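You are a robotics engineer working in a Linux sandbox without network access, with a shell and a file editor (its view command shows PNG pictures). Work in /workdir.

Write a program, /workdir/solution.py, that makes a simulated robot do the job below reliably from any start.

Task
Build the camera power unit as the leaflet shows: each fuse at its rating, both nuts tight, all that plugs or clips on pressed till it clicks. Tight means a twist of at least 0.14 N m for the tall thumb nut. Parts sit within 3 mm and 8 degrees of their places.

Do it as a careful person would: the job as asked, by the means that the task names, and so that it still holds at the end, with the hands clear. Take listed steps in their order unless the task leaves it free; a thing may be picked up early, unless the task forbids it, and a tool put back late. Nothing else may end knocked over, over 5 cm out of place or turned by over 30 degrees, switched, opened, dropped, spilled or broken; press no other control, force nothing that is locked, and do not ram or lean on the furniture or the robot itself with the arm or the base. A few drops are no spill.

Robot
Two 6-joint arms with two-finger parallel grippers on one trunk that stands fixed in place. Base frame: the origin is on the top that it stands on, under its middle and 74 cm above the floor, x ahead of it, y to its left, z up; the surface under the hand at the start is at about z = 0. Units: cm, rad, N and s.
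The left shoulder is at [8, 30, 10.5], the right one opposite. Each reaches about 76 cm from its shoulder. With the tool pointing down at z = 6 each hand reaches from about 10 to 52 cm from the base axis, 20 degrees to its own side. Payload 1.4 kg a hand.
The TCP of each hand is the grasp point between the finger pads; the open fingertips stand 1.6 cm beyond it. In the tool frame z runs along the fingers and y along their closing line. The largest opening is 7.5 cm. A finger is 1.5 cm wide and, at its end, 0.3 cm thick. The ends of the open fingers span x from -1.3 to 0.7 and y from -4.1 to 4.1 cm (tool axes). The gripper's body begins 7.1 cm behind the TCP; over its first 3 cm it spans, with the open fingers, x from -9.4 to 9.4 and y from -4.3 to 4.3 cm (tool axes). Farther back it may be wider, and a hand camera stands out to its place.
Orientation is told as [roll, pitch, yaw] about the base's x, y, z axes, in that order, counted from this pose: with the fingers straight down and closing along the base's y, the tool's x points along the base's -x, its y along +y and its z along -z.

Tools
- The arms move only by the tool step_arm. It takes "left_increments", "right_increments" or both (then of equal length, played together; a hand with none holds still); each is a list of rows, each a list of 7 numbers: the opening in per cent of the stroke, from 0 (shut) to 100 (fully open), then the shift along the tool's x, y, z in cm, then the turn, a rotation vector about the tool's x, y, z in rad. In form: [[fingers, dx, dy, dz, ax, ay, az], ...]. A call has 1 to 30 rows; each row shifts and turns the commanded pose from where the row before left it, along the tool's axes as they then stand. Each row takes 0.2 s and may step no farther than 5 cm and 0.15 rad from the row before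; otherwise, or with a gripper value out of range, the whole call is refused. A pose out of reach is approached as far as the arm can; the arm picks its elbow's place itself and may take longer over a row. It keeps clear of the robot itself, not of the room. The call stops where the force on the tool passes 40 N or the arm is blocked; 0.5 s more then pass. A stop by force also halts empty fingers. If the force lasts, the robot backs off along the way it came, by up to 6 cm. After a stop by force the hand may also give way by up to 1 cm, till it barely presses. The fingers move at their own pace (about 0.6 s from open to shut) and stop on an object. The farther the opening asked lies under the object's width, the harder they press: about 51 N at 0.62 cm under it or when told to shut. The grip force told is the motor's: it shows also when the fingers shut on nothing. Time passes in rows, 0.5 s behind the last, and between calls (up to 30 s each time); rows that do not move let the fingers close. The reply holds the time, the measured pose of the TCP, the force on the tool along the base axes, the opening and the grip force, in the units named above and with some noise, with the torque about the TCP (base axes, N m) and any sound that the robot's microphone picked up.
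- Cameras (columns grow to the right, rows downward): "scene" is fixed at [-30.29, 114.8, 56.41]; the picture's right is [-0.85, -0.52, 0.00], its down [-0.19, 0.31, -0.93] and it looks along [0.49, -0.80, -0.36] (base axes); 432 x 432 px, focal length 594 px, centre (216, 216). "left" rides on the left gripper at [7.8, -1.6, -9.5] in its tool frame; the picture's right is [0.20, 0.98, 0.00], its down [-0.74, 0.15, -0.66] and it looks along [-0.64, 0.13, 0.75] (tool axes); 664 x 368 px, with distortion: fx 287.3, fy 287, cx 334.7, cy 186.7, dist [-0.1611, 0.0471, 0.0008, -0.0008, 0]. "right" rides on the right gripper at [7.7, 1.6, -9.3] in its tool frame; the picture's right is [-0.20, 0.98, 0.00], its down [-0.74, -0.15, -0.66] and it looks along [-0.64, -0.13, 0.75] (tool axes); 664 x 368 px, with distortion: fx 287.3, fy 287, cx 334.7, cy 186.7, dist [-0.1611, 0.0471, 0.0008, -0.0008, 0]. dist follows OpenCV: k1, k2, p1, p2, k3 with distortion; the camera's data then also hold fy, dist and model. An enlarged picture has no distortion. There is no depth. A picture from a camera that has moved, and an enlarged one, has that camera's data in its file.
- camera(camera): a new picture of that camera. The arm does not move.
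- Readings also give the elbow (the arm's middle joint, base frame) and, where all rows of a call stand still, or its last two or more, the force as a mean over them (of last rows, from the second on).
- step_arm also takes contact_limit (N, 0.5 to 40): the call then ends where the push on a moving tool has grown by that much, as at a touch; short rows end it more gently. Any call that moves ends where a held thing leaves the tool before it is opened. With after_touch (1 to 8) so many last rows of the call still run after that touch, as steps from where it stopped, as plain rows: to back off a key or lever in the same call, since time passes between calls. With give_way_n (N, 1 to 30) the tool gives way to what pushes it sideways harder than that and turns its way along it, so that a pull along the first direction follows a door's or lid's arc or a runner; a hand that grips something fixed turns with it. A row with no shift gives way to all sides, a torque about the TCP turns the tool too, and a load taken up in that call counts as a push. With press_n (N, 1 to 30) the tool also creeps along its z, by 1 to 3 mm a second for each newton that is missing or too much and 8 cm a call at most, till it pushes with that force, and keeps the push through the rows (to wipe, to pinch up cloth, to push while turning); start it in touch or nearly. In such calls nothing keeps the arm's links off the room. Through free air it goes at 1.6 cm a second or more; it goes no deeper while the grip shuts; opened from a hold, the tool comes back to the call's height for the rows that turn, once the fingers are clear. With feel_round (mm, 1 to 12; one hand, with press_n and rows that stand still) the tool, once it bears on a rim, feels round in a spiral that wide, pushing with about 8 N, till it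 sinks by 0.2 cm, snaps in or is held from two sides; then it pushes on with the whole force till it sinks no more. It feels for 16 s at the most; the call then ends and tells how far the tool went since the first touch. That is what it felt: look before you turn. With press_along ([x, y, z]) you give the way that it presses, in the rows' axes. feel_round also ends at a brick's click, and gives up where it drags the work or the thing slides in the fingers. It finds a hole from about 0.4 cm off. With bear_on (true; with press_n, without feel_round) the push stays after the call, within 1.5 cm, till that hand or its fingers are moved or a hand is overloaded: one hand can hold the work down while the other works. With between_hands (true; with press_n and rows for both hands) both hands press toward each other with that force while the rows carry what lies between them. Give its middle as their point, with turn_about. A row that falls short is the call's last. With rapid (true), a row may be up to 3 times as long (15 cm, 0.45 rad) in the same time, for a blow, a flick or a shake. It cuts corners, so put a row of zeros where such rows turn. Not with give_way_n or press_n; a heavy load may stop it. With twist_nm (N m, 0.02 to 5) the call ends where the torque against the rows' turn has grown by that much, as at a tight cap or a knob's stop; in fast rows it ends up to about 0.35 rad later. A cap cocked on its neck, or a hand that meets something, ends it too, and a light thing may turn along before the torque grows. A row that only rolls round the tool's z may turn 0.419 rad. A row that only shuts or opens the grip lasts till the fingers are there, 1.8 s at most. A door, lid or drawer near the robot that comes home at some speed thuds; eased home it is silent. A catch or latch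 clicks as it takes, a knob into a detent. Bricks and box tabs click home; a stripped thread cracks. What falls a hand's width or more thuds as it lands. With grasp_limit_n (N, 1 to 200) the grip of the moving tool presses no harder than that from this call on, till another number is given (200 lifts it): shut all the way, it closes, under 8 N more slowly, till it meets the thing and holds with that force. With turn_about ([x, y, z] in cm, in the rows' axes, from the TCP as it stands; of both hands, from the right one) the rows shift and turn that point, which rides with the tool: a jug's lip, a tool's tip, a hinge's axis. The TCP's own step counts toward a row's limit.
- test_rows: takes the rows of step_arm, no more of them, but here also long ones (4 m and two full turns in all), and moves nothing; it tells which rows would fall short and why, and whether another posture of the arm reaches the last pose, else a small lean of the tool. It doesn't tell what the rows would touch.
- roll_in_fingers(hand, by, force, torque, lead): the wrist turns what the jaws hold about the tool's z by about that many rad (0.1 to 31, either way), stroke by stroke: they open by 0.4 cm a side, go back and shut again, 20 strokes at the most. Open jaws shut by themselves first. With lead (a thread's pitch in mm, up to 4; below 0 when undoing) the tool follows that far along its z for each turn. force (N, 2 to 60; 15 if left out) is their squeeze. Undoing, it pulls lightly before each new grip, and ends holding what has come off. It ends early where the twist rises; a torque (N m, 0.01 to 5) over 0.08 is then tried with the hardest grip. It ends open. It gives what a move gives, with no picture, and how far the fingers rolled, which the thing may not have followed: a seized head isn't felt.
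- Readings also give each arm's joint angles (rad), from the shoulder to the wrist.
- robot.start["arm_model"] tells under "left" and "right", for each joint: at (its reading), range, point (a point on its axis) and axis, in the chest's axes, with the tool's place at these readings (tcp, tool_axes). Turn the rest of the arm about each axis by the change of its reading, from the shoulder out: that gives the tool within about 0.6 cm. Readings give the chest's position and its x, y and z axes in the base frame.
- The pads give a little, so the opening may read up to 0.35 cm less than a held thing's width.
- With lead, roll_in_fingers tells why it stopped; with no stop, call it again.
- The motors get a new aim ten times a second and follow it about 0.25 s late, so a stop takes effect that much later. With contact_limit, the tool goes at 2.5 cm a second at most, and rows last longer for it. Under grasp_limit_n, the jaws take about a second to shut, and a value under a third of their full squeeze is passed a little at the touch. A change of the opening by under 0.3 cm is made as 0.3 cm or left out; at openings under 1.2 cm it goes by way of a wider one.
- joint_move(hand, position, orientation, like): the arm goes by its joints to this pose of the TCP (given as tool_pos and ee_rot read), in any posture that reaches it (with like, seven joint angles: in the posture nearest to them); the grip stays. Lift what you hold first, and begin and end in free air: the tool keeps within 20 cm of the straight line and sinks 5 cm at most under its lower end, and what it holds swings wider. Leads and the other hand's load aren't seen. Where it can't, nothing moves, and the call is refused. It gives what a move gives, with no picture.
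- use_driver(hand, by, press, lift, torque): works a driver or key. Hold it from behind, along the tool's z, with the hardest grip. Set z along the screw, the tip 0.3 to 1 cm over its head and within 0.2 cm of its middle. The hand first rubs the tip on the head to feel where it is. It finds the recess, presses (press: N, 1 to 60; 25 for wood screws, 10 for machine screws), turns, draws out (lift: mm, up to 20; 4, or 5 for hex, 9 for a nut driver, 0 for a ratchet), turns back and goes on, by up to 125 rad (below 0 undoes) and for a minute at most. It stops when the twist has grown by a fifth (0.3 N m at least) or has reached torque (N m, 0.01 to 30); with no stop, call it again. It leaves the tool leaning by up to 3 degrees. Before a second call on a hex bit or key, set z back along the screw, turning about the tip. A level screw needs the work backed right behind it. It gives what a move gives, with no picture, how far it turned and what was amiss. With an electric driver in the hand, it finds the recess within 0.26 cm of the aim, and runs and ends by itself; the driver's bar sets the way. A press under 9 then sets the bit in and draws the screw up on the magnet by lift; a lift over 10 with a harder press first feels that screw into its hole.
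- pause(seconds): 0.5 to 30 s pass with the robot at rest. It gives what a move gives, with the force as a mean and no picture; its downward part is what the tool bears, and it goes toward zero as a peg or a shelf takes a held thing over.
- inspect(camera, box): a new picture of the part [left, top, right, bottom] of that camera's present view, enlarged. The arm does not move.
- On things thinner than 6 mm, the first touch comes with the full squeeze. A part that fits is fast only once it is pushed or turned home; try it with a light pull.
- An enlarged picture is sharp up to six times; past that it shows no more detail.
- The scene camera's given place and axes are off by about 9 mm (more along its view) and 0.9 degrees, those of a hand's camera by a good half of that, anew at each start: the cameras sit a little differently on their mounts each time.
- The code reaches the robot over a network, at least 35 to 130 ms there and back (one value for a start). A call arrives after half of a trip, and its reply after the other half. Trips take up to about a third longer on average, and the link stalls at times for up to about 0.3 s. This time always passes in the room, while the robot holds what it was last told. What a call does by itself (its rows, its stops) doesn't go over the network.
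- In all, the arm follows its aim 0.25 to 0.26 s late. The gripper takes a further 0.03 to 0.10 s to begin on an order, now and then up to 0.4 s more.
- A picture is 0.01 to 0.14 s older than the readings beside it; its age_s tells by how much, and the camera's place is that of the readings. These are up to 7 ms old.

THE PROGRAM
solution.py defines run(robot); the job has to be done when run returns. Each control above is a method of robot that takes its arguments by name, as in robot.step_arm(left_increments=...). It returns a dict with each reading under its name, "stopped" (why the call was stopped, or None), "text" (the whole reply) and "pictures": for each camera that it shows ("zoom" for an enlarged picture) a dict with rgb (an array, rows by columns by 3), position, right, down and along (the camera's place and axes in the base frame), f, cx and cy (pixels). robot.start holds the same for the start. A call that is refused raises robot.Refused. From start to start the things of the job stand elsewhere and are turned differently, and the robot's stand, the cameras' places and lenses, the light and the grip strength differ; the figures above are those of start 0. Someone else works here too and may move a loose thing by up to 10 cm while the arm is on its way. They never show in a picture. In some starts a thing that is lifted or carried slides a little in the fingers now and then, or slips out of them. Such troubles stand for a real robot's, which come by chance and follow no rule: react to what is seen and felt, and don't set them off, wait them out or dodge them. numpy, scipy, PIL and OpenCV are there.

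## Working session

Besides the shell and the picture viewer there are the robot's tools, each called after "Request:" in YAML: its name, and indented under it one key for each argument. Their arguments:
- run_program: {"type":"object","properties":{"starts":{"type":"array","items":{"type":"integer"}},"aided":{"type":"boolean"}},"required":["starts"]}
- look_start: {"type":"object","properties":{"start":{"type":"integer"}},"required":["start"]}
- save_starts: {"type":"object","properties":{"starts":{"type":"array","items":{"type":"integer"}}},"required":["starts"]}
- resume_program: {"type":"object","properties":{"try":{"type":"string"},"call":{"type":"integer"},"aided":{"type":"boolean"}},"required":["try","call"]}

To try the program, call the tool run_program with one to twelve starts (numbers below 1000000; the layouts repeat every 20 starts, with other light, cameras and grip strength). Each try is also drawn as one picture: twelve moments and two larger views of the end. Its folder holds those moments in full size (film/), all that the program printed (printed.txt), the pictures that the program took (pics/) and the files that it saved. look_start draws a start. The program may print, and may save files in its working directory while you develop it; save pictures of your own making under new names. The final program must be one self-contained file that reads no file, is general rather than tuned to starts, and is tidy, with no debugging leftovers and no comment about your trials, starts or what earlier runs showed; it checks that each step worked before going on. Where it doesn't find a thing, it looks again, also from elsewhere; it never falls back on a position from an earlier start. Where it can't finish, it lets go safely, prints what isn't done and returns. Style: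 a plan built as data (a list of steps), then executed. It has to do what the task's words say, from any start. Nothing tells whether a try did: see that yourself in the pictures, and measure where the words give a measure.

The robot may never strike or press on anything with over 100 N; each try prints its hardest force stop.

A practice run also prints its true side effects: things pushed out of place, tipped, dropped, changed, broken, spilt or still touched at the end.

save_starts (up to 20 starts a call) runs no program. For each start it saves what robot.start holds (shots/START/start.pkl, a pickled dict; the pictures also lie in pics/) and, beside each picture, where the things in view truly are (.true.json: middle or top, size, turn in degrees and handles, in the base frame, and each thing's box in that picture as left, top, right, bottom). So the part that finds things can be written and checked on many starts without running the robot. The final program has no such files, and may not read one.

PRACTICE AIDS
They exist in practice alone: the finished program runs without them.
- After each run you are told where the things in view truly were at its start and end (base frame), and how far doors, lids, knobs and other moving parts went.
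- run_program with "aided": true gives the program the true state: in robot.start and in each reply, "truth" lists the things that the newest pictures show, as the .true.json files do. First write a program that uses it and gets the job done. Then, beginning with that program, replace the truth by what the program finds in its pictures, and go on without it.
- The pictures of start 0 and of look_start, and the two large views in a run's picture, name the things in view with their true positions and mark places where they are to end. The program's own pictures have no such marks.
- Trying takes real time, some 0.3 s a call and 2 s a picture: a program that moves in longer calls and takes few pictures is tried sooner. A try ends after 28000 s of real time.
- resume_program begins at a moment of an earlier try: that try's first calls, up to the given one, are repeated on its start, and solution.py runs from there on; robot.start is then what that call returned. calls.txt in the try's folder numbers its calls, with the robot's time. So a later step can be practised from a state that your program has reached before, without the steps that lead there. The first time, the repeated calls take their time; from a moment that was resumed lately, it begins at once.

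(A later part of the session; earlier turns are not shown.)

```bash
cd /workdir; cat src/a_geom.py src/b_solid.py src/c_bench.py src/c_parts.py
```

```text
import functools
import itertools
import math
import re

import cv2
import numpy as np
from scipy.optimize import least_squares, linear_sum_assignment
from scipy.spatial import ConvexHull
from scipy.spatial.transform import Rotation

# ======================================================================== poses
# A pose is a 4 x 4 matrix; lengths are in cm.

EYE = np.eye(4)
X, Y, Z = np.eye(3)
TOOL_DOWN = np.diag([-1.0, 1.0, -1.0])
GOLDEN = math.pi * (3 - math.sqrt(5))
RANDOM = np.random.default_rng(1)


def pose(turn=None, at=(0, 0, 0)):
    m = np.eye(4)
    if turn is not None:
        m[:3, :3] = turn
    m[:3, 3] = at
    return m


def shift(*at):
    return pose(None, at if len(at) == 3 else at[0])


def rot(vector):
    return cv2.Rodrigues(np.asarray(vector, float))[0]


def rotvec(turn):
    v = np.array([turn[2, 1] - turn[1, 2], turn[0, 2] - turn[2, 0], turn[1, 0] - turn[0, 1]]) / 2
    sine, cosine = math.sqrt(v @ v), (turn[0, 0] + turn[1, 1] + turn[2, 2] - 1) / 2
    if cosine < -0.9:
        return Rotation.from_matrix(turn[:3, :3]).as_rotvec()
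    return v if sine < 1e-9 else v * (math.atan2(sine, cosine) / sine)


def spin(vector):
    return pose(rot(vector))


def inv(m):
    return pose(m[:3, :3].T, -m[:3, :3].T @ m[:3, 3])


def apply(m, points):
    return np.asarray(points, float) @ m[:3, :3].T + m[:3, 3]


def unit(v):
    v = np.asarray(v, float)
    return v / np.maximum(np.linalg.norm(v, axis=-1, keepdims=True), 1e-12)


def norm(v):
    return float(np.linalg.norm(v))


def nudged(m, step):
    """The pose m, shifted and turned along its own axes."""
    return m @ pose(rot(step[3:]), step[:3])


def step_between(a, b):
    d = inv(a) @ b
    return np.r_[d[:3, 3], rotvec(d)]


def tool_turn(roll, pitch, yaw):
    return rot(Z * yaw) @ rot(Y * pitch) @ rot(X * roll) @ TOOL_DOWN


def turn_onto(a, b):
    """The least turn that brings the direction a onto b."""
    axis = np.cross(a, b)
    if norm(axis) < 1e-9:
        return np.eye(3) if a @ b > 0 else rot(unit(np.cross(a, [0.8, 0.6, 0.01])) * math.pi)
    return rot(unit(axis) * math.atan2(norm(axis), a @ b))


def angle(a, b):
    return math.acos(np.clip(unit(a) @ unit(b), -1, 1))


def adjoint(m):
    """Turns a small step along the axes of the pose m into one along the axes that m is given in."""
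    a = np.zeros((6, 6))
    a[:3, :3] = a[3:, 3:] = m[:3, :3]
    a[:3, 3:] = np.cross(m[:3, 3], m[:3, :3].T).T
    return a


def poses(turns, places):
    m = np.zeros((*np.shape(places)[:-1], 4, 4))
    m[..., :3, :3], m[..., :3, 3], m[..., 3, 3] = turns, places, 1
    return m


def carried(many, points):
    """The points as each of many poses places them."""
    return points @ np.swapaxes(many[..., :3, :3], -1, -2) + many[..., None, :3, 3]


def small_steps(m):
    """Shift and turn of poses that are close to the identity."""
    turn = [m[..., 2, 1] - m[..., 1, 2], m[..., 0, 2] - m[..., 2, 0], m[..., 1, 0] - m[..., 0, 1]]
    return np.concatenate([m[..., :3, 3], np.stack(turn, -1) / 2], -1)


def between(a, b, count):
    """Poses on the straight way from a to b, without a."""
    step = step_between(a, b)
    return np.array([nudged(a, step * (i + 1) / count) for i in range(count)])


def spiral(count):
    """Directions spread evenly over the sphere."""
    z, bearing = 1 - (2 * np.arange(count) + 1) / count, GOLDEN * np.arange(count)
    return np.c_[np.sqrt(1 - z * z) * np.cos(bearing), np.sqrt(1 - z * z) * np.sin(bearing), z]
# ======================================================================== solids
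# Things are modelled as unions of coloured convex pieces.


class Piece:
    """A convex solid: its corners, the planes of its faces and its edges."""

    def __init__(self, corners, colour, solid=True, rounding=0.0):
        self.corners, self.colour = np.asarray(corners, float), np.array(colour, float)
        self.solid, self.rounding = solid, rounding
        hull = ConvexHull(self.corners)
        planes, face = [], []
        for equation in hull.equations:
            same = [i for i, p in enumerate(planes) if np.abs(p - equation).max() < 1e-5]
            face.append(same[0] if same else len(planes))
            if not same:
                planes.append(equation)
        self.planes = np.array(planes)
        self.edges = [(*np.delete(hull.simplices[i], k), face[i], face[j])
                      for i, around in enumerate(hull.neighbors) for k, j in enumerate(around)
                      if i < j and face[i] != face[j]]
        self.low, self.high = self.corners.min(0), self.corners.max(0)


class Body:
    def __init__(self, pieces):
        self.pieces = pieces
        self.corners = np.vstack([p.corners for p in pieces if p.solid])
        self.low, self.high = self.corners.min(0), self.corners.max(0)
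        self.middle, self.radius = (self.low + self.high) / 2, norm(self.high - self.low) / 2
        self.centres = np.array([(p.low + p.high) / 2 for p in pieces])
        self.radii = np.array([norm(p.high - p.low) / 2 for p in pieces])
        self.ends = np.array([(p.corners[a], p.corners[b]) for p in pieces for a, b, _, _ in p.edges])
        self.sides = np.array([(p.planes[f], p.planes[g]) for p in pieces for _, _, f, g in p.edges])
        self.owner = np.array([i for i, p in enumerate(pieces) for _ in p.edges])
        self.bend = (self.sides[:, 0, :3] * self.sides[:, 1, :3]).sum(1)
        self.rounding = np.array([p.rounding for p in pieces])[self.owner] * (self.bend < 0.85)

    def cast(self, origin, rays):
        """For unit rays from one origin: distance, normal and colour of the first hit."""
        reach, normal, colour = np.full(len(rays), np.inf), np.zeros((len(rays), 3)), np.zeros((len(rays), 3))
        to = self.centres - origin
        cone = np.sqrt(np.maximum((to * to).sum(1) - self.radii ** 2, 0))
        near = (to @ rays.T > cone[:, None]) | (cone == 0)[:, None]
        for i in np.flatnonzero(near.any(1)):
            piece, idx = self.pieces[i], np.flatnonzero(near[i])
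            slope = piece.planes[:, :3] @ rays[idx].T
            slope[slope == 0] = 1e-12
            t = -(piece.planes[:, :3] @ origin + piece.planes[:, 3])[:, None] / slope
            entering = np.where(slope < 0, t, -np.inf)
            enter, leave = entering.max(0), np.where(slope > 0, t, np.inf).min(0)
            hit = (enter < leave) & (enter > 0) & (enter < reach[idx])
            idx = idx[hit]
            reach[idx], colour[idx] = enter[hit], piece.colour
            normal[idx] = piece.planes[entering[:, hit].argmax(0), :3]
        return reach, normal, colour

    def clearance(self, points, limit=3.0):
        """Roughly how far each point is from the body; below 0 inside it."""
        gap = np.full(len(points), limit)
        low, high = points.min(0) - limit, points.max(0) + limit
        for piece in self.pieces:
            if piece.solid and (piece.high > low).all() and (piece.low < high).all():
                gap = np.minimum(gap, (piece.planes[:, :3] @ points.T + piece.planes[:, 3:]).max(0))
        return gap

    def outline(self, pace):
        """Points along all edges, about pace apart."""
        solid = self.ends[[self.pieces[i].solid for i in self.owner]]
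        points = np.vstack([np.linspace(a, b, int(norm(b - a) / pace) + 2) for a, b in solid])
        order = np.argsort(-np.linalg.norm(points - self.middle, axis=1))
        return points[order][np.unique(np.rint(points[order] / pace * 1.5), axis=0, return_index=True)[1]]


def cast(scene, origin, rays):
    """Ray casting in a list of (body, pose); also tells which of them each ray hits."""
    reach, which = np.full(len(rays), np.inf), np.full(len(rays), -1)
    normal, colour = np.zeros((len(rays), 3)), np.zeros((len(rays), 3))
    for i, (body, at) in enumerate(scene):
        r, n, c = body.cast(apply(inv(at), origin), rays @ at[:3, :3])
        hit = r < reach
        reach[hit], normal[hit], colour[hit], which[hit] = r[hit], n[hit] @ at[:3, :3].T, c[hit], i
    return reach, normal, colour, which


def rect(dx, dy, x=0.0, y=0.0):
    return np.array([(-1, -1), (1, -1), (1, 1), (-1, 1)]) * (dx / 2, dy / 2) + (x, y)


def ring(radius, x=0.0, y=0.0, n=20):
    a = (np.arange(n) + 0.5) * 2 * math.pi / n
    return np.c_[np.cos(a), np.sin(a)] * radius * 2 / (1 + math.cos(math.pi / n)) + (x, y)


def loft(colour, *levels, rounding=0.0):
    """The convex solid through outlines, each given with its height."""
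    return Piece(np.vstack([np.c_[outline, np.full(len(outline), z)] for outline, z in levels]), colour, True, rounding)


def prism(colour, outline, z0, z1, rounding=0.0):
    return loft(colour, (outline, z0), (outline, z1), rounding=rounding)


def patch(colour, outline, axis, level):
    """A printed mark on a face; the outline is in the two other axes."""
    return Piece(np.vstack([np.insert(outline, axis, level + d, 1) for d in (-0.004, 0.004)]), colour, False)


def walls(colour, outer, inner, z0, z1, lead=0.0):
    """A tube between two outlines with as many corners, its mouth bevelled by lead."""
    pieces, middle = [], inner.mean(0)
    for i in range(len(outer)):
        side = [i - 1, i]
        if len(inner) == 4:
            mouth = inner + lead * np.sign(inner - middle)
        else:
            mouth = inner + lead * unit(inner - middle)
        levels = [(np.vstack([outer[side], inner[side]]), z0), (inner[side], z1 - lead),
                  (np.vstack([outer[side], mouth[side]]), z1)]
        pieces.append(loft(colour, *levels))
    return pieces


class Relief:
    """Heights over the bench, also widened by several margins, to test points for collisions."""

    CELL, CORNER, SHAPE = 0.1, np.array([-55.0, -70.0]), (1000, 1400)
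    MARGINS = np.array([0, 0.1, 0.2, 0.3, 0.5, 0.8, 1.2, 1.8, 4.5])

    def __init__(self, scene, below=None):
        self.heights = np.zeros((len(self.MARGINS), *self.SHAPE), np.float16) if below is None else below.heights.copy()
        for body, at in scene:
            self.add(body, at)

    def cells(self, points):
        return np.clip((points[..., :2] - self.CORNER) / self.CELL + 0.5, 0, np.array(self.SHAPE) - 1).astype(int)

    def add(self, body, at):
        corners = apply(at, body.corners)
        low, high = self.cells(corners.min(0) - self.MARGINS[-1]), self.cells(corners.max(0) + self.MARGINS[-1]) + 1
        top = np.zeros(high - low, np.float32)
        for piece in (p for p in body.pieces if p.solid):
            corners = apply(at, piece.corners)
            a, b = self.cells(corners.min(0)), self.cells(corners.max(0)) + 1
            x, y = (self.CORNER[k] + self.CELL * np.arange(a[k], b[k]) for k in (0, 1))
            upper, lower = np.full(b - a, corners[:, 2].max()), np.full(b - a, -np.inf)
            for nx, ny, nz, d in piece.planes @ inv(at):
                z = (0.4 * self.CELL * math.hypot(nx, ny) - d - nx * x[:, None] - ny * y) / (nz or 1e-9)
                upper, lower = (np.minimum(upper, z), lower) if nz >= 0 else (upper, np.maximum(lower, z))
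            window = top[a[0] - low[0]:b[0] - low[0], a[1] - low[1]:b[1] - low[1]]
            np.maximum(window, np.where(upper >= lower, upper, 0), out=window)
        grown = 0
        for heights, margin in zip(self.heights, self.MARGINS):
            while grown < round(margin / self.CELL):
                top = cv2.dilate(top, cv2.getStructuringElement((cv2.MORPH_CROSS, cv2.MORPH_RECT)[grown % 2], (3, 3)))
                grown += 1
            window = heights[low[0]:high[0], low[1]:high[1]]
            window[:] = np.maximum(window, top)

    def height(self, points, level=0):
        cells = self.cells(points)
        return self.heights[level, cells[..., 0], cells[..., 1]].astype(np.float32)

    def clear(self, points, level):
        """Whether all points along the last axis keep the margin of their level; downward, half of it does."""
        return (points[..., 2] - self.height(points, level) >= self.MARGINS[level] / 2).all(-1)

    def in_sight(self, eyes, points):
        way = unit(eyes - points)[..., None, :] * np.geomspace(0.6, 14, 14)[:, None]
        return self.clear(points[..., None, :] + way, 0)
# ======================================================================== the bench
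# Everything is given in the frame of the chassis: under its middle, on the table, x away from the robot.

BLACK, DARK, STEEL, WHITE = (80, 80, 85), (85, 85, 90), (225, 225, 228), (245, 245, 245)
GREEN, PCB_GREEN, BOARD_BLUE, WOOD = (80, 200, 100), (55, 125, 75), (85, 120, 170), (200, 160, 115)
TABLE_GREY, SHIRT = (215, 215, 215), (200, 105, 60)
BOARD_TOP, FLOOR_TOP, PCB_TOP, WALL_TOP = 0.9, 1.5, 2.1, 3.3
FUSE_X, TERMINAL_X, ROW_Y = -2.0, -5.8, (10.2, 6.8, 3.4, 0.0)
STUDS, STUD_TOP = ((5.8, 10.8), (5.8, 0.6)), 2.7
HOLDER_Y = (18.5, 23.0, 27.5, 32.0)


def socket(colour, x, y, outer, inner, z0, z1, lead=0.09):
    return walls(colour, rect(*outer, x, y), rect(*inner, x, y), z0, z1, lead)


def stud(x, y, radius, z0, z1):
    foot, tip = ring(radius, x, y, 12), ring(radius - 0.08, x, y, 12)
    return loft((200, 200, 205), (foot, z0), (foot, z1 - 0.12), (tip, z1))


def chassis_pieces():
    pieces = [prism(STEEL, outline, BOARD_TOP, WALL_TOP - 0.01, 0.06) for side in (1, -1)
              for outline in (rect(0.395, 25.99, side * 8.3), rect(16.99, 0.395, 0, side * 12.8))]
    pieces += [prism(STEEL, rect(16.2, 25.2), BOARD_TOP, FLOOR_TOP),
               prism(PCB_GREEN, rect(8.39, 17.61, -3.795, 3.3), FLOOR_TOP, PCB_TOP + 0.01)]
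    for y in ROW_Y:
        pieces += socket(BLACK, FUSE_X, y, (0.807, 2.147), (0.2, 1.545), PCB_TOP, 3.293)
        pieces += socket(GREEN, TERMINAL_X, y, (1.267, 1.989), (0.86, 1.58), PCB_TOP, 3.0)
    pieces += socket(BLACK, -5.5, -3.8, (2.884, 2.286), (2.28, 1.68), PCB_TOP, 2.897)
    pieces += socket(BLACK, 5.0, -4.0, (1.485, 2.483), (0.88, 1.88), FLOOR_TOP, 2.393)
    pieces += socket(BLACK, 0.0, -9.4, (10.633, 5.232), (9.86, 4.46), FLOOR_TOP, 2.495)
    pieces += walls(WHITE, ring(0.806, -1.4, -3.8, 14), ring(0.434, -1.4, -3.8, 14), PCB_TOP, 2.895, 0.09)
    return pieces + [stud(x, y, 0.247, FLOOR_TOP, STUD_TOP) for x, y in STUDS]


def board_pieces():
    """The job board under the chassis, with the holders for the parts."""
    pieces = [prism(WOOD, rect(26.97, 71.98, 2.5), 0, BOARD_TOP, 0.1),
              prism(BOARD_BLUE, rect(26.18, 71.19, 2.5), 0.8, BOARD_TOP + 0.02)]
    holders = [(x, y, size, top) for y in HOLDER_Y
               for x, size, top in ((-0.5, (1.246, 2.593), 1.635), (-6.5, (1.909, 2.626), 1.793))]
    holders += [(-1, -18.5, (3.338, 2.728), 1.585), (-1, -25, (1.925, 1.925), 1.695), (-1, -31.5, (1.922, 2.921), 1.695)]
    for x, y, size, top in holders:
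        pieces += socket(BLACK, x, y, size, np.subtract(size, 1.01), BOARD_TOP, top, 0.001)
    return pieces + [stud(x, 17, 0.215, BOARD_TOP, 2.1) for x in (6.5, 12.5)]


CHASSIS, BENCH = Body(chassis_pieces()), Body(chassis_pieces() + board_pieces())
TABLE = Body([prism(TABLE_GREY, rect(75, 110, -8, 0), -3, 0)])
TRUNK = Body([prism(DARK, ring(7, n=12), 0, 60)] + [piece for y in (30, -30) for piece in (
    prism(DARK, rect(7.8, 20.8, 5.8, y), 0, 1), prism(DARK, ring(5.2, 6, y, 8), 0, 14))])
SHIRT_FOOT = np.array([(-3.5, 47), (-2.5, 44), (3, 40), (9, 39), (19, 39.5), (22, 58), (8, 63), (-1, 57)])
SCENERY = Body([loft(WHITE, (rect(17, 43, 26.5, 0), 0), (rect(6, 43, 30, 0), 27)), prism(WHITE, rect(8, 130, 34), 0, 30),
                loft(SHIRT, (SHIRT_FOOT, 0), (SHIRT_FOOT, 6), (0.75 * SHIRT_FOOT + (2.6, 12.6), 14.3))])


# ======================================================================== the hand
# In the tool frame; gap is the distance between the pads.


# height, back, front, inner face, outer face at the back and at the front
FINGER = ((1.6, -0.53, 0.7, 0.04, 0.33, 0.33), (-1.16, -2.5, 0.9, 0.04, 0.3, 0.69), (-4.5, -4.9, 1.0, 0.26, 0.6, 2.0),
          (-5.6, -9.6, 1.0, 0.3, 2.6, 2.5), (-6.9, -9.6, 1.0, 0.3, 2.6, 2.6))
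FINGERTIP = np.array([0.08, 0, 1.6])
PALM = [prism(DARK, rect(10.2, 8.6, -4.3), -9.2, -6.6), prism(DARK, ring(2.9, -4.4, 0, 8), -19.5, -9.2),
        prism(DARK, rect(2.2, 4, -8), -11.6, -9.2)]
CAMERA_MOUNT = [loft(DARK, (rect(0.8, 6, 8.4), -12.6), (rect(3.4, 6, 8.4), -10.8), (rect(0.8, 6, 8.4), -9.1)),
                prism(DARK, rect(9, 3, 3), -12.6, -10.6)]


def finger_pieces(gap, sections=FINGER):
    def level(side, z, back, front, inner, outer_back, outer_front):
        return np.c_[[front, back, back, front], side * (gap / 2 + np.array([inner, inner, outer_back, outer_front]))], z

    return [loft(DARK, level(side, *a), level(side, *b)) for side in (1, -1) for a, b in zip(sections, sections[1:])]


@functools.lru_cache(None)
def hand(gap, with_camera=True):
    return Body(finger_pieces(gap) + PALM + (CAMERA_MOUNT if with_camera else []))


PALM_POINTS = Body(PALM + CAMERA_MOUNT).outline(1.5)
FINGER_POINTS = np.vstack([Body(finger_pieces(2.0, FINGER[:2])).outline(0.45), Body(finger_pieces(2.0, FINGER[1:])).outline(1.0)])
HAND_LEVELS = np.r_[np.digitize(-FINGER_POINTS[:, 2], [-0.3, 1.3, 3]) + 1, np.full(len(PALM_POINTS), 5)]


def hand_points(gap):
    return np.vstack([FINGER_POINTS + np.sign(FINGER_POINTS[:, 1:2]) * Y * (gap / 2 - 1), PALM_POINTS])
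# ======================================================================== the parts
# Each is given as it stands in the unit: x away from the robot, z up from the face that it rests on there.

BRASS, YELLOW, LEMON, BLUE, RED = (170, 130, 40), (240, 200, 47), (250, 235, 90), (75, 132, 232), (212, 65, 60)
ORANGE, PURPLE, GREY, INK, ZINC = (240, 145, 80), (142, 80, 215), (150, 154, 162), (66, 66, 70), (200, 200, 205)
TILTS = np.array([rot(Z * yaw) @ turn_onto(up, Z) for up in spiral(100) for yaw in np.arange(24) * math.pi / 12])


class Kind:
    """A kind of part.

    grips: boxes (x, y, z from, z to) with the axes that the fingers may close along;
    rests, perches: its directions that point up when it lies steadily, or just lies;
    turns: how often it repeats in a turn about its z;
    holders: where it can be stood on the job board; entry: how far it sinks from first touch to its seat;
    telltale: the side whose marks tell it from its twin, the pose with the same outline.
    """

    def __init__(self, pieces, grips, rests, perches=(), turns=1, holders=(), entry=0.0, squeeze=200, fastening="click",
                 telltale=None):
        self.body, self.entry, self.squeeze, self.fastening = Body(pieces), entry, squeeze, fastening
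        self.grips = [(np.array([-x / 2, -y / 2, z0]), np.array([x / 2, y / 2, z1]), axis)
                      for (x, y, z0, z1), axes in grips for axis in axes]
        self.rests, self.steady = np.array([turn_onto(unit(up), Z) for up in (*rests, *perches)]), len(rests)
        self.alike = np.array([spin(Z * 2 * math.pi * k / turns) for k in range(turns)])
        self.holders = [shift(at) @ spin(Z * yaw) for at in holders for yaw in (0, math.pi)[:1 + (turns == 1)]]
        self.points, self.telltale = self.body.outline(0.4), telltale
        self.twin = spin(Z * math.pi) if turns == 1 else shift(Z * self.body.high[2]) @ spin(Y * math.pi)


def plug(colour, dx, dy, key, length):
    def outline(x, y, cut):
        return np.array([(x, y), (x, -y), (cut - x, -y), (-x, cut - y), (-x, y - cut), (cut - x, y)])

    full, tip = outline(dx / 2, dy / 2, key), outline(dx / 2 - 0.087, dy / 2 - 0.087, key - 0.05)
    return loft(colour, (full, 0), (full, 0.12 - length), (tip, -length))


def fuse(colour):
    blades = [loft(STEEL, (rect(0.14, 0.53, 0, y), 0), (rect(0.14, 0.53, 0, y), -0.56), (rect(0.04, 0.46, 0, y), -0.68))
              for y in (0.47, -0.47)]
    return Kind([prism(colour, rect(0.5, 1.84), 0, 1.04, 0.06), prism(colour, rect(0.555, 1.9), 1.04, 1.24, 0.05), *blades],
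                [((0.52, 1.87, 0, 1.24), (0, 1))], (X, -X), (), 2, [(-0.5, y, 1.635) for y in HOLDER_Y], 0.68)


FUSES = {2: fuse(GREY), 3: fuse(PURPLE), 5: fuse(ORANGE), 10: fuse(RED)}
MODULE = Kind([prism(ZINC, rect(5.09, 7.88), 0, 2.8, 0.08), patch(LEMON, rect(1.607, 6.78, -1.264), 2, 2.8),
               *(piece for side in (1, -1) for piece in (prism(ZINC, rect(1.77, 2.02, 1.22, side * 4.95), 0, 0.2),
                                                         patch(INK, ring(0.305, 1.2, side * 5.1, 12), 2, 0.2)))],
              [((5.09, 3, 0.4, 2.8), (0,))], (Z,), entry=STUD_TOP - FLOOR_TOP, fastening=None, telltale=Z)
NUT = Kind([prism(BRASS, ring(1.083, n=24), 2.72, 3.9, 0.08), prism(BRASS, ring(0.586), 0, 2.72, 0.04),
            patch(INK, ring(0.33, n=12), 2, 0)],
           [((2.166, 0.3, 2.72, 3.9), (0,))], (-Z,), ((1, 0, 0.183), Z), 24, [(x, 17, BOARD_TOP) for x in (6.5, 12.5)], 1.0,
           fastening="thread")
RELAY = Kind([prism(BLUE, rect(2.744, 2.075), 0.5, 3.41, 0.08), prism(INK, rect(2.8, 2.143), 0, 0.5, 0.04),
              plug(INK, 2.22, 1.625, 0.415, 0.6), patch(ORANGE, rect(0.504, 1.218, -0.914), 2, 3.41)],
             [((2.75, 2.08, 0.6, 3.41), (0, 1))], (X, -X, Y, -Y, -Z), (Z,), 1, [(-1, -18.5, 1.585)], 0.6, telltale=Z)
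BUZZER = Kind([prism(INK, ring(1.05, n=24), 0, 1.304, 0.1), patch(GREY, ring(0.205, n=12), 2, 1.304),
               loft(ZINC, (ring(0.397), 0), (ring(0.397), -0.64), (ring(0.318), -0.725))],
              [((2.1, 0.3, 0, 1.3), (0,))], (-Z,), (X, Z), 24, [(-1, -25, 1.695)], 0.72)
TAMPER = Kind([prism(RED, rect(1.193, 2.8), 0, 1.5, 0.08), prism(STEEL, rect(0.408, 2.2, 0, -0.206), 1.5, 1.613),
               plug(INK, 0.818, 1.829, 0.328, 0.708)],
              [((1.193, 2.8, 0, 1.5), (0, 1))], (X, -X), (Y, -Y, Z), 1, [(-1, -31.5, 1.695)], 0.7, telltale=Z)
GUARD = Kind([prism(YELLOW, rect(1.47, 13), 2.57, 2.87, 0.05), *walls(YELLOW, rect(1.47, 13), rect(0.95, 12.45), 0, 2.57, 0.001),
              patch((90, 72, 15), rect(0.95, 12.45), 2, 0)],
             [((1.47, 12, 0, 2.87), (0, 2))], (X, -X, Z), (-Z,), 2, entry=2.43, squeeze=40, telltale=-Z)
TERMINAL = Kind([prism(GREEN, rect(1.24, 1.64), 0, 1.5, 0.07), plug(GREEN, 0.793, 1.504, 0.311, 0.796),
                 *(patch(INK, rect(0.495, 0.336, 0.084, y), 2, 1.5) for y in (-0.502, 0, 0.502)),
                 *(patch(INK, ring(0.17, y, 0.65, 8), 0, -0.62) for y in (-0.502, 0, 0.502))],
                [((1.24, 1.64, 0, 1.5), (0, 1))], (X, -X, Y, -Y), (Z, -Z), 1, [(-6.5, y, 1.793) for y in HOLDER_Y], 0.8,
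                telltale=-X)
BATTERY = Kind([prism(BLACK, rect(9.7, 4.265), 0, 5.173, 0.1),
                *(patch(colour, rect(0.884, 0.884, 3.9, y), 2, 5.173) for colour, y in ((RED, 1.24), (ZINC, -1.24))),
                *(patch(colour, rect(8.09, z1 - z0, 0, (z0 + z1) / 2), 1, y) for y in (2.133, -2.133)
                  for colour, z0, z1 in ((WHITE, 0.871, 3.587), ((60, 95, 200), 3.587, 4.455)))],
               [((3, 4.265, 2, 5.173), (1,))], (Z,), (Y, -Y), entry=1.0, fastening=None, telltale=Z)
CLIP = Kind([prism(WHITE, rect(2.36, 5.1), 0, 0.424, 0.08),
             *(loft(WHITE, (rect(2.4, 0.36, 0, side * 2.385), 0), (rect(2.4, 0.36, 0, side * 2.385), -4.08),
                    (rect(2.4, 0.235, 0, side * 2.447), -4.3)) for side in (1, -1))],
            [((2.4, 5.13, -1.8, 0.424), (1,))], (X, -X), (Y, -Y, Z, -Z), 2, entry=4.3, squeeze=40)
```

```bash
cd /workdir; cat src/g_scene.py src/i_look.py
```

```text
# ======================================================================== what is known of the scene

GROUND = [(BENCH, EYE), (TABLE, EYE)]
YAWS = np.array([rot(Z * yaw) for yaw in np.arange(36) * math.pi / 18])
LIKELY, SURE, CLEAR = 0.7, 0.95, 1.15


class Part:
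    """One of the things of the job; at is None while it is lost or in a hand, and sure once it was seen from close by."""

    def __init__(self, name, kind):
        self.name, self.kind, self.body = name, kind, kind.body
        self.at, self.sure, self.seated, self.in_hand, self.pressed = None, False, False, False, False
        self.last_seen, self.vouched = None, False

    @property
    def middle(self):
        return apply(self.at, self.body.middle)


class Scene:
    def __init__(self, parts):
        self.parts, self.scenery, self.reliefs = parts, [(SCENERY, EYE)], {}
        self.fixed = Relief([(BENCH, EYE), (SCENERY, EYE)])
        self.unknown, self.views, self.mistaken = 7.0, [], []

    def solids(self, without=None):
        return [(part.body, part.at) for part in self.parts if part.at is not None and part is not without]

    def relief(self, without=None):
        solids = self.solids(without)
        key = b"".join(at.tobytes() for _, at in solids)
        if key not in self.reliefs:
            self.reliefs = dict(list(self.reliefs.items())[-2:] + [(key, Relief(solids, self.fixed))])
        return self.reliefs[key]

    def hovering(self, part, at, relief):
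        """How far a part at this pose is over what could bear it."""
        points = apply(at, part.kind.points)
        return float((points[:, 2] - relief.height(points)).min())

    def recognise(self, part, views, place, reach, seeds=()):
        """The poses that a part near this place may have, each with its merit, the best first."""
        kind, body, relief = part.kind, part.body, self.relief(part)
        clues = [Clues(view, body, place, reach, GROUND + self.solids(part)) for view in views]
        held = [at for at in kind.holders if norm((apply(at, body.middle) - place)[:2]) < reach + 0.5]
        turns = np.vstack([(YAWS[:, None] @ kind.rests).reshape(-1, 3, 3), TILTS[::1 + 4 * (len(kind.alike) > 2)]])
        found = []
        for merit, at in guesses(clues, body, turns, place, reach, relief, [*held, *seeds], kind.alike):
            if not any(self.same(kind, at, other, 0.4, 0.25) for other in held):
                ups = (kind.alike[:, None, :3, :3] @ kind.rests[:, 2, :, None]).reshape(-1, 3)
                merit -= 0.08 * ((ups @ at[2, :3]).max() < 0.985) + 0.15 * np.clip(abs(self.hovering(part, at, relief)) - 0.3, 0, 1)
            found.append((merit - 0.6 * self.other_colour(part, at, views), at))
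        return sorted(found, key=lambda f: -f[0])

    def weigh(self, part, at, views):
        """The mean merit of a pose, bettered in each view on its own, and the pose as the last view has it."""
        merits, around = [], GROUND + self.solids(part)
        for view in views:
            clues = Clues(view, part.body, apply(at, part.body.middle), 0.5, around)
            clues.soften(0.06 + 0.02 * part.body.radius)
            merit, rough = improve([clues], part.body, at, 0.12, 0.04)
            found = fit([view], part.body, rough, spread_of(rough, 0.1, 0.04, part.body.middle), around)
            merits.append(0.5 * merit + 1.6 * found.support)
        return np.mean(merits) - 0.6 * self.other_colour(part, at, views), found.at

    def contest(self, part, at, view):
        """How clearly the paint in a view speaks for a pose (1) or for its twin (-1)."""
        outline = view.project(apply(at, part.body.corners))
        grid = np.stack(np.meshgrid(*np.linspace(outline.min(0), outline.max(0), 110).T), -1)
        pixels, others = grid.reshape(-1, 2), GROUND + self.solids(part) + view.own
        (_, _, mine, which), (_, _, twins, which_else) = (cast([(part.body, p), *others], view.eye, view.rays(pixels))
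                                                          for p in (at, at @ part.kind.twin))
        differ = (which == 0) & (which_else == 0) & (np.abs(mine - twins).sum(1) > 40) & view.holds(pixels)
        differ = cv2.erode(np.uint8(differ).reshape(110, 110), np.ones((3, 3))).ravel() > 0
        seen = view.colours(pixels)[differ] if differ.any() else mine[differ]
        return (paint_likeness(seen, mine[differ]) - paint_likeness(seen, twins[differ])).sum() / (differ.sum() + 40)

    def settled(self, part, at, eye, respin=True):
        """A pose as seen from an eye, put right where the part evidently stands in a holder or lies flat."""
        kind, middle = part.kind, apply(at, part.body.middle)
        if len(kind.alike) > 2 and respin:
            level = np.cross(at[:3, 2], Z) if abs(at[2, 2]) < 0.98 else X
            at = at @ spin(Z * math.atan2(level @ at[:3, 1], level @ at[:3, 0]))
        ups = (kind.alike[:, None, :3, :3] @ kind.rests[:, 2, :, None]).reshape(-1, 3)
        up = at[:3, :3] @ ups[np.argmax(ups @ at[2, :3])]
        if up[2] > 0.997:
            at = shift(middle) @ pose(turn_onto(up, Z)) @ shift(-middle) @ at
        over = [at[2, 3] - holder[2, 3] for holder in kind.holders if self.same(kind, at, holder, 0.6, 0.3)]
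        over = over[0] if over else self.hovering(part, at, self.relief(part))
        sight = (eye - middle) / max(eye[2] - middle[2], 1)
        return shift(-over * sight) @ at if abs(over) < 0.45 else at

    @staticmethod
    def other_colour(part, at, views):
        """Whether a fuse at this pose has the colour of another rating."""
        if part.kind not in FUSES.values():
            return False
        points = apply(at, spiral(30) * (0.1, 0.6, 0.3) + 0.6 * Z)
        seen = np.median(np.vstack([view.colours(view.project(points)) for view in views]), 0)
        return part.kind is not max(FUSES.values(), key=lambda kind: unit(kind.body.pieces[0].colour) @ seen)

    @staticmethod
    def same(kind, a, b, along, about):
        """Whether two poses of a part differ by no more than that, as far as its shape tells."""
        turns = np.einsum("kij,ij->k", (a @ kind.alike)[:, :3, :3], b[:3, :3])
        slack = about + (math.pi / 24 if len(kind.alike) > 2 else 0)
        return turns.max() > 1 + 2 * math.cos(slack) and norm(apply(a, kind.body.middle) - apply(b, kind.body.middle)) < along

    def oddities(self, view):
        """At half a view's size: its colours, where the ground shows, where that looks odd, and its odd edges."""
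        pixels = np.stack(np.meshgrid(*(np.arange(0, n - 1, 2) + 0.5 for n in view.size)), -1)
        shape, seen = pixels.shape[:2], view.colours(pixels, 0.6)
        reach, normal, colour, which = cast(GROUND + self.solids() + self.scenery + view.own, view.eye, view.rays(pixels.reshape(-1, 2)))
        look = np.float32(np.c_[colour / 60, normal, np.log(np.minimum(reach, 99)) * 5]).reshape(*shape, -1)
        expected = (cv2.morphologyEx(look, cv2.MORPH_GRADIENT, np.ones((3, 3))).max(2) > 0.4)
        ground = ((which >= 0) & (which < 2) & view.holds(pixels.reshape(-1, 2))).reshape(shape)
        usual = cv2.dilate(paint_likeness(seen, colour.reshape(*shape, 3)), np.ones((3, 3)))
        change = np.linalg.norm(cv2.morphologyEx(seen, cv2.MORPH_GRADIENT, np.ones((3, 3))), axis=2) / (30 + np.linalg.norm(seen, axis=2))
        sharp = np.clip(change / 0.15 - 0.6, 0, 1) * (cv2.dilate(np.uint8(expected), np.ones((3, 3))) == 0)
        return seen, cv2.erode(np.uint8(ground), np.ones((3, 3))), 1 - usual, sharp

    def candidates(self, part, views, oddities, count):
        """Places where the views show something of a part's colours that is not known yet."""
        cell, body, look = 0.3, part.body, looks(part.body)
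        grid = np.stack(np.meshgrid(np.arange(-34, 28, cell), np.arange(-54, 54, cell), [0.0]), -1)[:, :, 0]
        ground = cv2.erode(self.fixed.height(grid), np.ones((5, 5)))
        grid[..., 2] = np.minimum(ground, WALL_TOP) + 0.6 * np.min(body.high - body.low)
        paints = [paint for i, paint in enumerate(look.paints) if (look.paint[SIGHTLINES[:, 2] > 0] == i).mean() > 0.1]
        total, weight = np.zeros(grid.shape[:2]), np.full(grid.shape[:2], 0.5)
        for view, (seen, shown, odd, sharp) in zip(views, oddities):
            like = np.max([paint_likeness(seen, paint) for paint in paints], 0)
            evidence = like * odd + 0.5 * sharp * cv2.dilate(like, np.ones((3, 3)))
            pixels = np.float32(view.project(grid) / 2 - 0.25)
            shown = cv2.remap(shown, pixels, None, cv2.INTER_NEAREST) * (np.linalg.norm(grid - view.eye, axis=2) < 48)
            total += shown * cv2.remap(np.float32(evidence), pixels, None, cv2.INTER_LINEAR)
            weight += shown
        score = cv2.GaussianBlur(total / weight * (ground < 4), (0, 0), 0.4 * body.radius / cell)
        for other in self.parts:
            if other.at is not None:
                near = np.linalg.norm(grid - other.middle, axis=2) < other.body.radius + 1
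                score[near] *= other.body.clearance(apply(inv(other.at), grid[near])) > 0.15
        for kind, place in self.mistaken:
            score[np.linalg.norm((grid - place)[..., :2], axis=2) < 0.6 * body.radius] *= kind is not part.kind
        peaks = (score == cv2.dilate(score, np.ones((5, 5)))) & (score > max(0.2 * score.max(), 0.02))
        return grid[peaks][np.argsort(-score[peaks])[:count]]

    def vacant_holders(self, part):
        return [at for at in part.kind.holders
                if all(body.clearance(apply(inv(other) @ at, part.kind.points)).min() > 0 for body, other in self.solids(part))]

    def best_views(self, views, place, radius, count=3):
        """Those of the views that show a place best."""
        ball, rated = place + 0.7 * radius * spiral(16) * (1, 1, 0.3), []
        for view in views:
            reach = cast(self.scenery + view.own + [(BENCH, EYE)], view.eye, unit(ball - view.eye))[0]
            shown = view.holds(view.project(ball)) & (reach > norm(place - view.eye) - radius - 0.5)
            if shown.mean() > 0.55:
                rated.append((shown.mean() ** 2 * view.f / norm(place - view.eye), view))
        return [view for _, view in sorted(rated, key=lambda r: -r[0])[:count]]

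    def suspects(self, part, count):
        """The poses that the views of the survey suggest for a lost part, each with its merit, the best first."""
        for view in self.views:
            view.oddities = view.oddities or self.oddities(view)
        places = list(self.candidates(part, self.views, [view.oddities for view in self.views], count))
        places += [apply(at, part.body.middle) for at in self.vacant_holders(part) if at[0, 0] > 0
                   and not any(kind is part.kind and norm(place - apply(at, part.body.middle)) < 0.6 for kind, place in self.mistaken)]
        found = []
        for place in places:
            views = self.best_views(self.views, place, part.body.radius, 2)
            if views and max([merit for merit, _ in found], default=0) < CLEAR:
                found.append(self.recognise(part, views, place, 0.6 + 0.35 * part.body.radius)[0])
                note("  suspect", part.name, place, len(views), round(found[-1][0], 2))
        return sorted(found, key=lambda f: -f[0])


def note(*things):
    print(*things)


def keep(view, part, at, tag):
    KEPT.append((view, part, at, tag))


KEPT = []


def said(reply):
    return " | ".join(line for line in reply["text"].split("\n") if not line.startswith(("left_", "right_", "time_s", "chest")) and "joints allow" not in line and "stops so far" not in line)
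# ======================================================================== getting to know the scene


def all_parts():
    """The things of the job, those first that are the hardest to mistake."""
    kinds = [("fuse guard", GUARD), ("battery", BATTERY), ("relay", RELAY), *[("terminal block", TERMINAL)] * 4,
             *[("thumb nut", NUT)] * 2, ("supply module", MODULE), ("tamper contact", TAMPER), ("buzzer", BUZZER),
             *[(f"{amps} A fuse", FUSES[amps]) for amps in (3, 10, 5)], ("battery clip", CLIP), ("2 A fuse", FUSES[2])]
    return [Part(name, kind) for name, kind in kinds]


class Lookout:
    """The two arms as the eyes of the job."""

    def __init__(self, robot):
        self.robot, self.scene = robot, Scene(all_parts())
        self.arms = left, right = Arm(robot, self.scene, "left"), Arm(robot, self.scene, "right")
        left.other, right.other = right, left

    def get_bearings(self):
        for arm in self.arms:
            self.find_chassis(arm)
        for arm in self.arms:
            self.make_room(arm)
            for view in self.tour(arm, np.array([(-4, 3, PCB_TOP), (3, -3, PCB_TOP)]), 3, 3):
                self.scene.views.append(view)
            if not any(arm.find_fingers() for _ in range(3)):
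                raise Trouble(f"the {arm.side} fingers were not seen")
        base = nudged(self.arms[0].linkage.foot, self.arms[0].linkage.errors[:6]) @ inv(self.arms[0].foot)
        self.scene.scenery.append((TRUNK, base))
        self.scene.fixed.add(TRUNK, base)
        self.scene.reliefs.clear()

    def find_chassis(self, arm):
        """From postures that are safe wherever it stands."""
        inward = -np.sign(arm.foot[1, 3])
        turns = np.array([rot((x, y, z)) for x in (-0.1, 0, 0.1) for y in (-0.1, 0, 0.1) for z in (-0.15, 0, 0.15)])
        for x, y, yaw in ((23, 16, 0.7), (20, 15, 0.4), (26, 17, 1.0), (19, 18, 0.8)):
            goal = backward(inv(arm.foot) @ pose(tool_turn(0, -0.1, inward * yaw), (x, -inward * y, 17)))
            if not arm.command(forward(np.linspace(backward(arm.aim), goal, 12)[1:])[0]):
                continue
            view = arm.look()
            guess = guesses([Clues(view, CHASSIS, CHASSIS.middle, 11, [])], CHASSIS, turns, CHASSIS.middle, 11, Relief([]))[0][1]
            off = view.on_level(view.project(apply(guess, CHASSIS.middle)), CHASSIS.middle[2]) - CHASSIS.middle
            arm.expose(view.moved(shift(-off)))
            sight = turn_onto(Z, unit(view.eye))
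            starts = [EYE, EYE, EYE, *[shift(-off) @ guess] * 2]
            found = max((fit([view], BENCH, at, spread_of(at, (0.45, 0.45, 1.3), 0.05, CHASSIS.middle, sight), [(TABLE, EYE)], 500)
                         for at in starts), key=lambda f: f.support)
            note("chassis", arm.side, off, round(found.support, 2), step_between(EYE, found.at))
            if found.support > 0.27:
                arm.linkage.foot = shift(-off) @ arm.linkage.foot
                arm.linkage.learn(view.q, view.moved(inv(found.at)).at, found.spread)
                return
        raise Trouble("the chassis was not found")

    @staticmethod
    def make_room(arm):
        """Park the other arm, high up and swung outward."""
        other = arm.other
        parked = np.array([0.45 * np.sign(other.foot[1, 3]), -0.25, 1.25, 1.35, 0, 0])
        if other.stride(other.q, parked) > 3:
            other.travel(parked)

    @staticmethod
    def tour(arm, targets, times, most, near=20, far=29):
        """Views from a few postures, in which each target shows so many times."""
        q, cameras, shown = arm.vantages(targets, near, far)
        wanted, fresh = np.full(len(targets), float(times)), np.ones(len(q))
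        for _ in range(most):
            gain = shown @ wanted ** 2 / len(targets) * fresh
            if len(q) == 0 or gain.max() < 0.01:
                return
            best = np.argmax(gain / (150 + arm.stride(q, arm.q)))
            fresh *= np.clip(np.linalg.norm(cameras[:, :3, 3] - cameras[best, :3, 3], axis=1) / 12, 0, 1)
            try:
                arm.travel(q[best])
            except Trouble:
                continue
            view = arm.look()
            if arm.anchor(view) or len(arm.linkage.sightings) > 3:
                wanted = np.maximum(wanted - shown[best], 0)
                yield view

    def survey(self, arms):
        """Take pictures of all the room that parts may lie in."""
        for arm in arms:
            outward = np.sign(arm.foot[1, 3])
            targets = np.array([(x, outward * y, 0.0) for x in range(-24, 19, 3) for y in range(0, 46, 3)])
            targets[:, 2] = self.scene.fixed.height(targets)
            self.make_room(arm)
            views = list(self.tour(arm, targets[self.scene.fixed.height(targets, 5) < 4], 2, 8))
            self.scene.views = [view for view in self.scene.views if view.arm is not arm] + views

    def take_stock(self):
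        self.survey(self.arms[::-1])
        for part in self.scene.parts:
            merit, at = (self.scene.suspects(part, 3) or [(0, None)])[0]
            part.at = at if merit > LIKELY else None
            note("stock", part.name, round(merit, 2), None if at is None else apply(at, part.body.middle))
        self.scene.unknown = 0.0

    def arm_near(self, place):
        return min(self.arms, key=lambda arm: norm(arm.linkage.foot[:3, 3] - place))

    def close_ups(self, place, radius, faces=lambda: [Z]):
        """Enlarged views of a place, each from another side, and if possible onto one of the faces."""
        for arm in sorted(self.arms, key=lambda arm: norm(arm.linkage.foot[:3, 3] - place)):
            top = place + Z * max(self.scene.relief().height(place) - place[2], 0)
            self.make_room(arm)
            q, cameras, shown = arm.vantages(top[None], 12 + radius, 19 + radius, 5000)
            q, sides = q[shown[:, 0]], unit(cameras[shown[:, 0], :3, 3] - place)
            novelty = 1 - 0.5 * np.abs(sides[:, 2] - 0.8)
            for _ in range(min(len(q), 6)):
                facing = np.clip((sides @ np.transpose(faces())).max(1), 0.15, 0.6)
                best = np.argmax(novelty * facing / (100 + arm.stride(q, arm.q)))
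                novelty *= np.clip(np.linalg.norm(sides - sides[best], axis=1), 0, 1)
                try:
                    arm.travel(q[best])
                except Trouble:
                    continue
                arm.anchor(arm.look())
                yield arm.look(place, radius)

    def examine(self, part, guess):
        """Look from close by whether a part lies about there, and how. True if it does."""
        scene, kind, body = self.scene, part.kind, part.body
        part.at, place, reach = guess, apply(guess, body.middle), 0.4 + 0.25 * body.radius
        views, ranking, votes, marked = [], [(0, guess)], [], kind.telltale is not None

        def telltales():
            return [(ranking[0][1] @ turn)[:3, :3] @ kind.telltale for turn in (EYE, kind.twin)] if marked else [Z]

        def side(a, b):
            """1 if two poses are the same, -1 if they are twins."""
            return int(scene.same(kind, a, b, 1, 0.5)) - int(marked and scene.same(kind, a @ kind.twin, b, 1, 0.5))

        for view in itertools.islice(self.close_ups(place, body.radius + reach, telltales), 4):
            views.append(view)
            found = scene.recognise(part, [view], place, reach, [guess])
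            rivals = [at for _, at in distinct(found[:3] + ranking[:3], kind.alike, 4)]
            ranking = distinct([scene.weigh(part, at, views) for at in rivals + [rivals[0] @ kind.twin] * marked], kind.alike, 4)
            merit, best = ranking[0]
            lead = merit - max([m for m, at in ranking if not side(best, at)], default=0)
            if marked:
                votes.append((best, scene.contest(part, best, view)))
            vote = sum(side(best, at) * v for at, v in votes) + 0.5 * sum(merit - m for m, at in ranking if side(best, at) < 0)
            note("examine", part.name, [round(m, 2) for m, _ in found[:3]], [round(m, 2) for m, _ in ranking], round(lead, 2), round(vote, 2))
            keep(view, part, best, "examine")
            if merit < 0.6 * SURE and len(views) > 1 or merit > SURE and lead * len(views) > 0.12 and abs(vote) >= 0.3 * marked:
                break
        part.sure = ranking[0][0] > 0.9 * SURE
        part.at = scene.settled(part, best @ kind.twin if vote < 0 else best, views[-1].eye) if part.sure else None
        if not part.sure:
            scene.mistaken.append((kind, place))
        return part.sure

    def read_ratings(self):
        """The rating that is printed beside each fuse holder."""
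        evidence = np.zeros((len(ROW_Y), len(FUSES)))
        orders = np.array(list(itertools.permutations(range(len(FUSES)))))
        for view in self.close_ups(np.array([LABEL_X, np.mean(ROW_Y), PCB_TOP]), 6.5):
            matches = np.array([label_matches(view, y, FUSES) for y in ROW_Y])
            evidence += matches * (matches.max(1, keepdims=True) > 0.8)
            totals = evidence[np.arange(len(ROW_Y)), orders].sum(1)
            note("ratings", matches.ravel(), np.diff(np.sort(totals))[-1])
            if np.diff(np.sort(totals))[-1] > 0.08:
                return [list(FUSES)[i] for i in orders[totals.argmax()]]
        raise Trouble("the ratings on the circuit board could not be read")

    def locate(self, part):
        """Make sure where and how a part lies; if it is lost, look for it again and again."""
        if part.sure or part.at is not None and self.examine(part, part.at):
            return
        for arms in ([], [self.arms[part.kind in (RELAY, BUZZER, TAMPER, GUARD, BATTERY, CLIP)]], self.arms, self.arms):
            self.survey(arms)
            if len(arms) > 1:
                self.scene.mistaken.clear()
            if any(merit > 0.7 * LIKELY and self.examine(part, at) for merit, at in self.scene.suspects(part, 5)[:2 + len(arms)]):
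                return
        raise Trouble(f"the {part.name} was not found")
```

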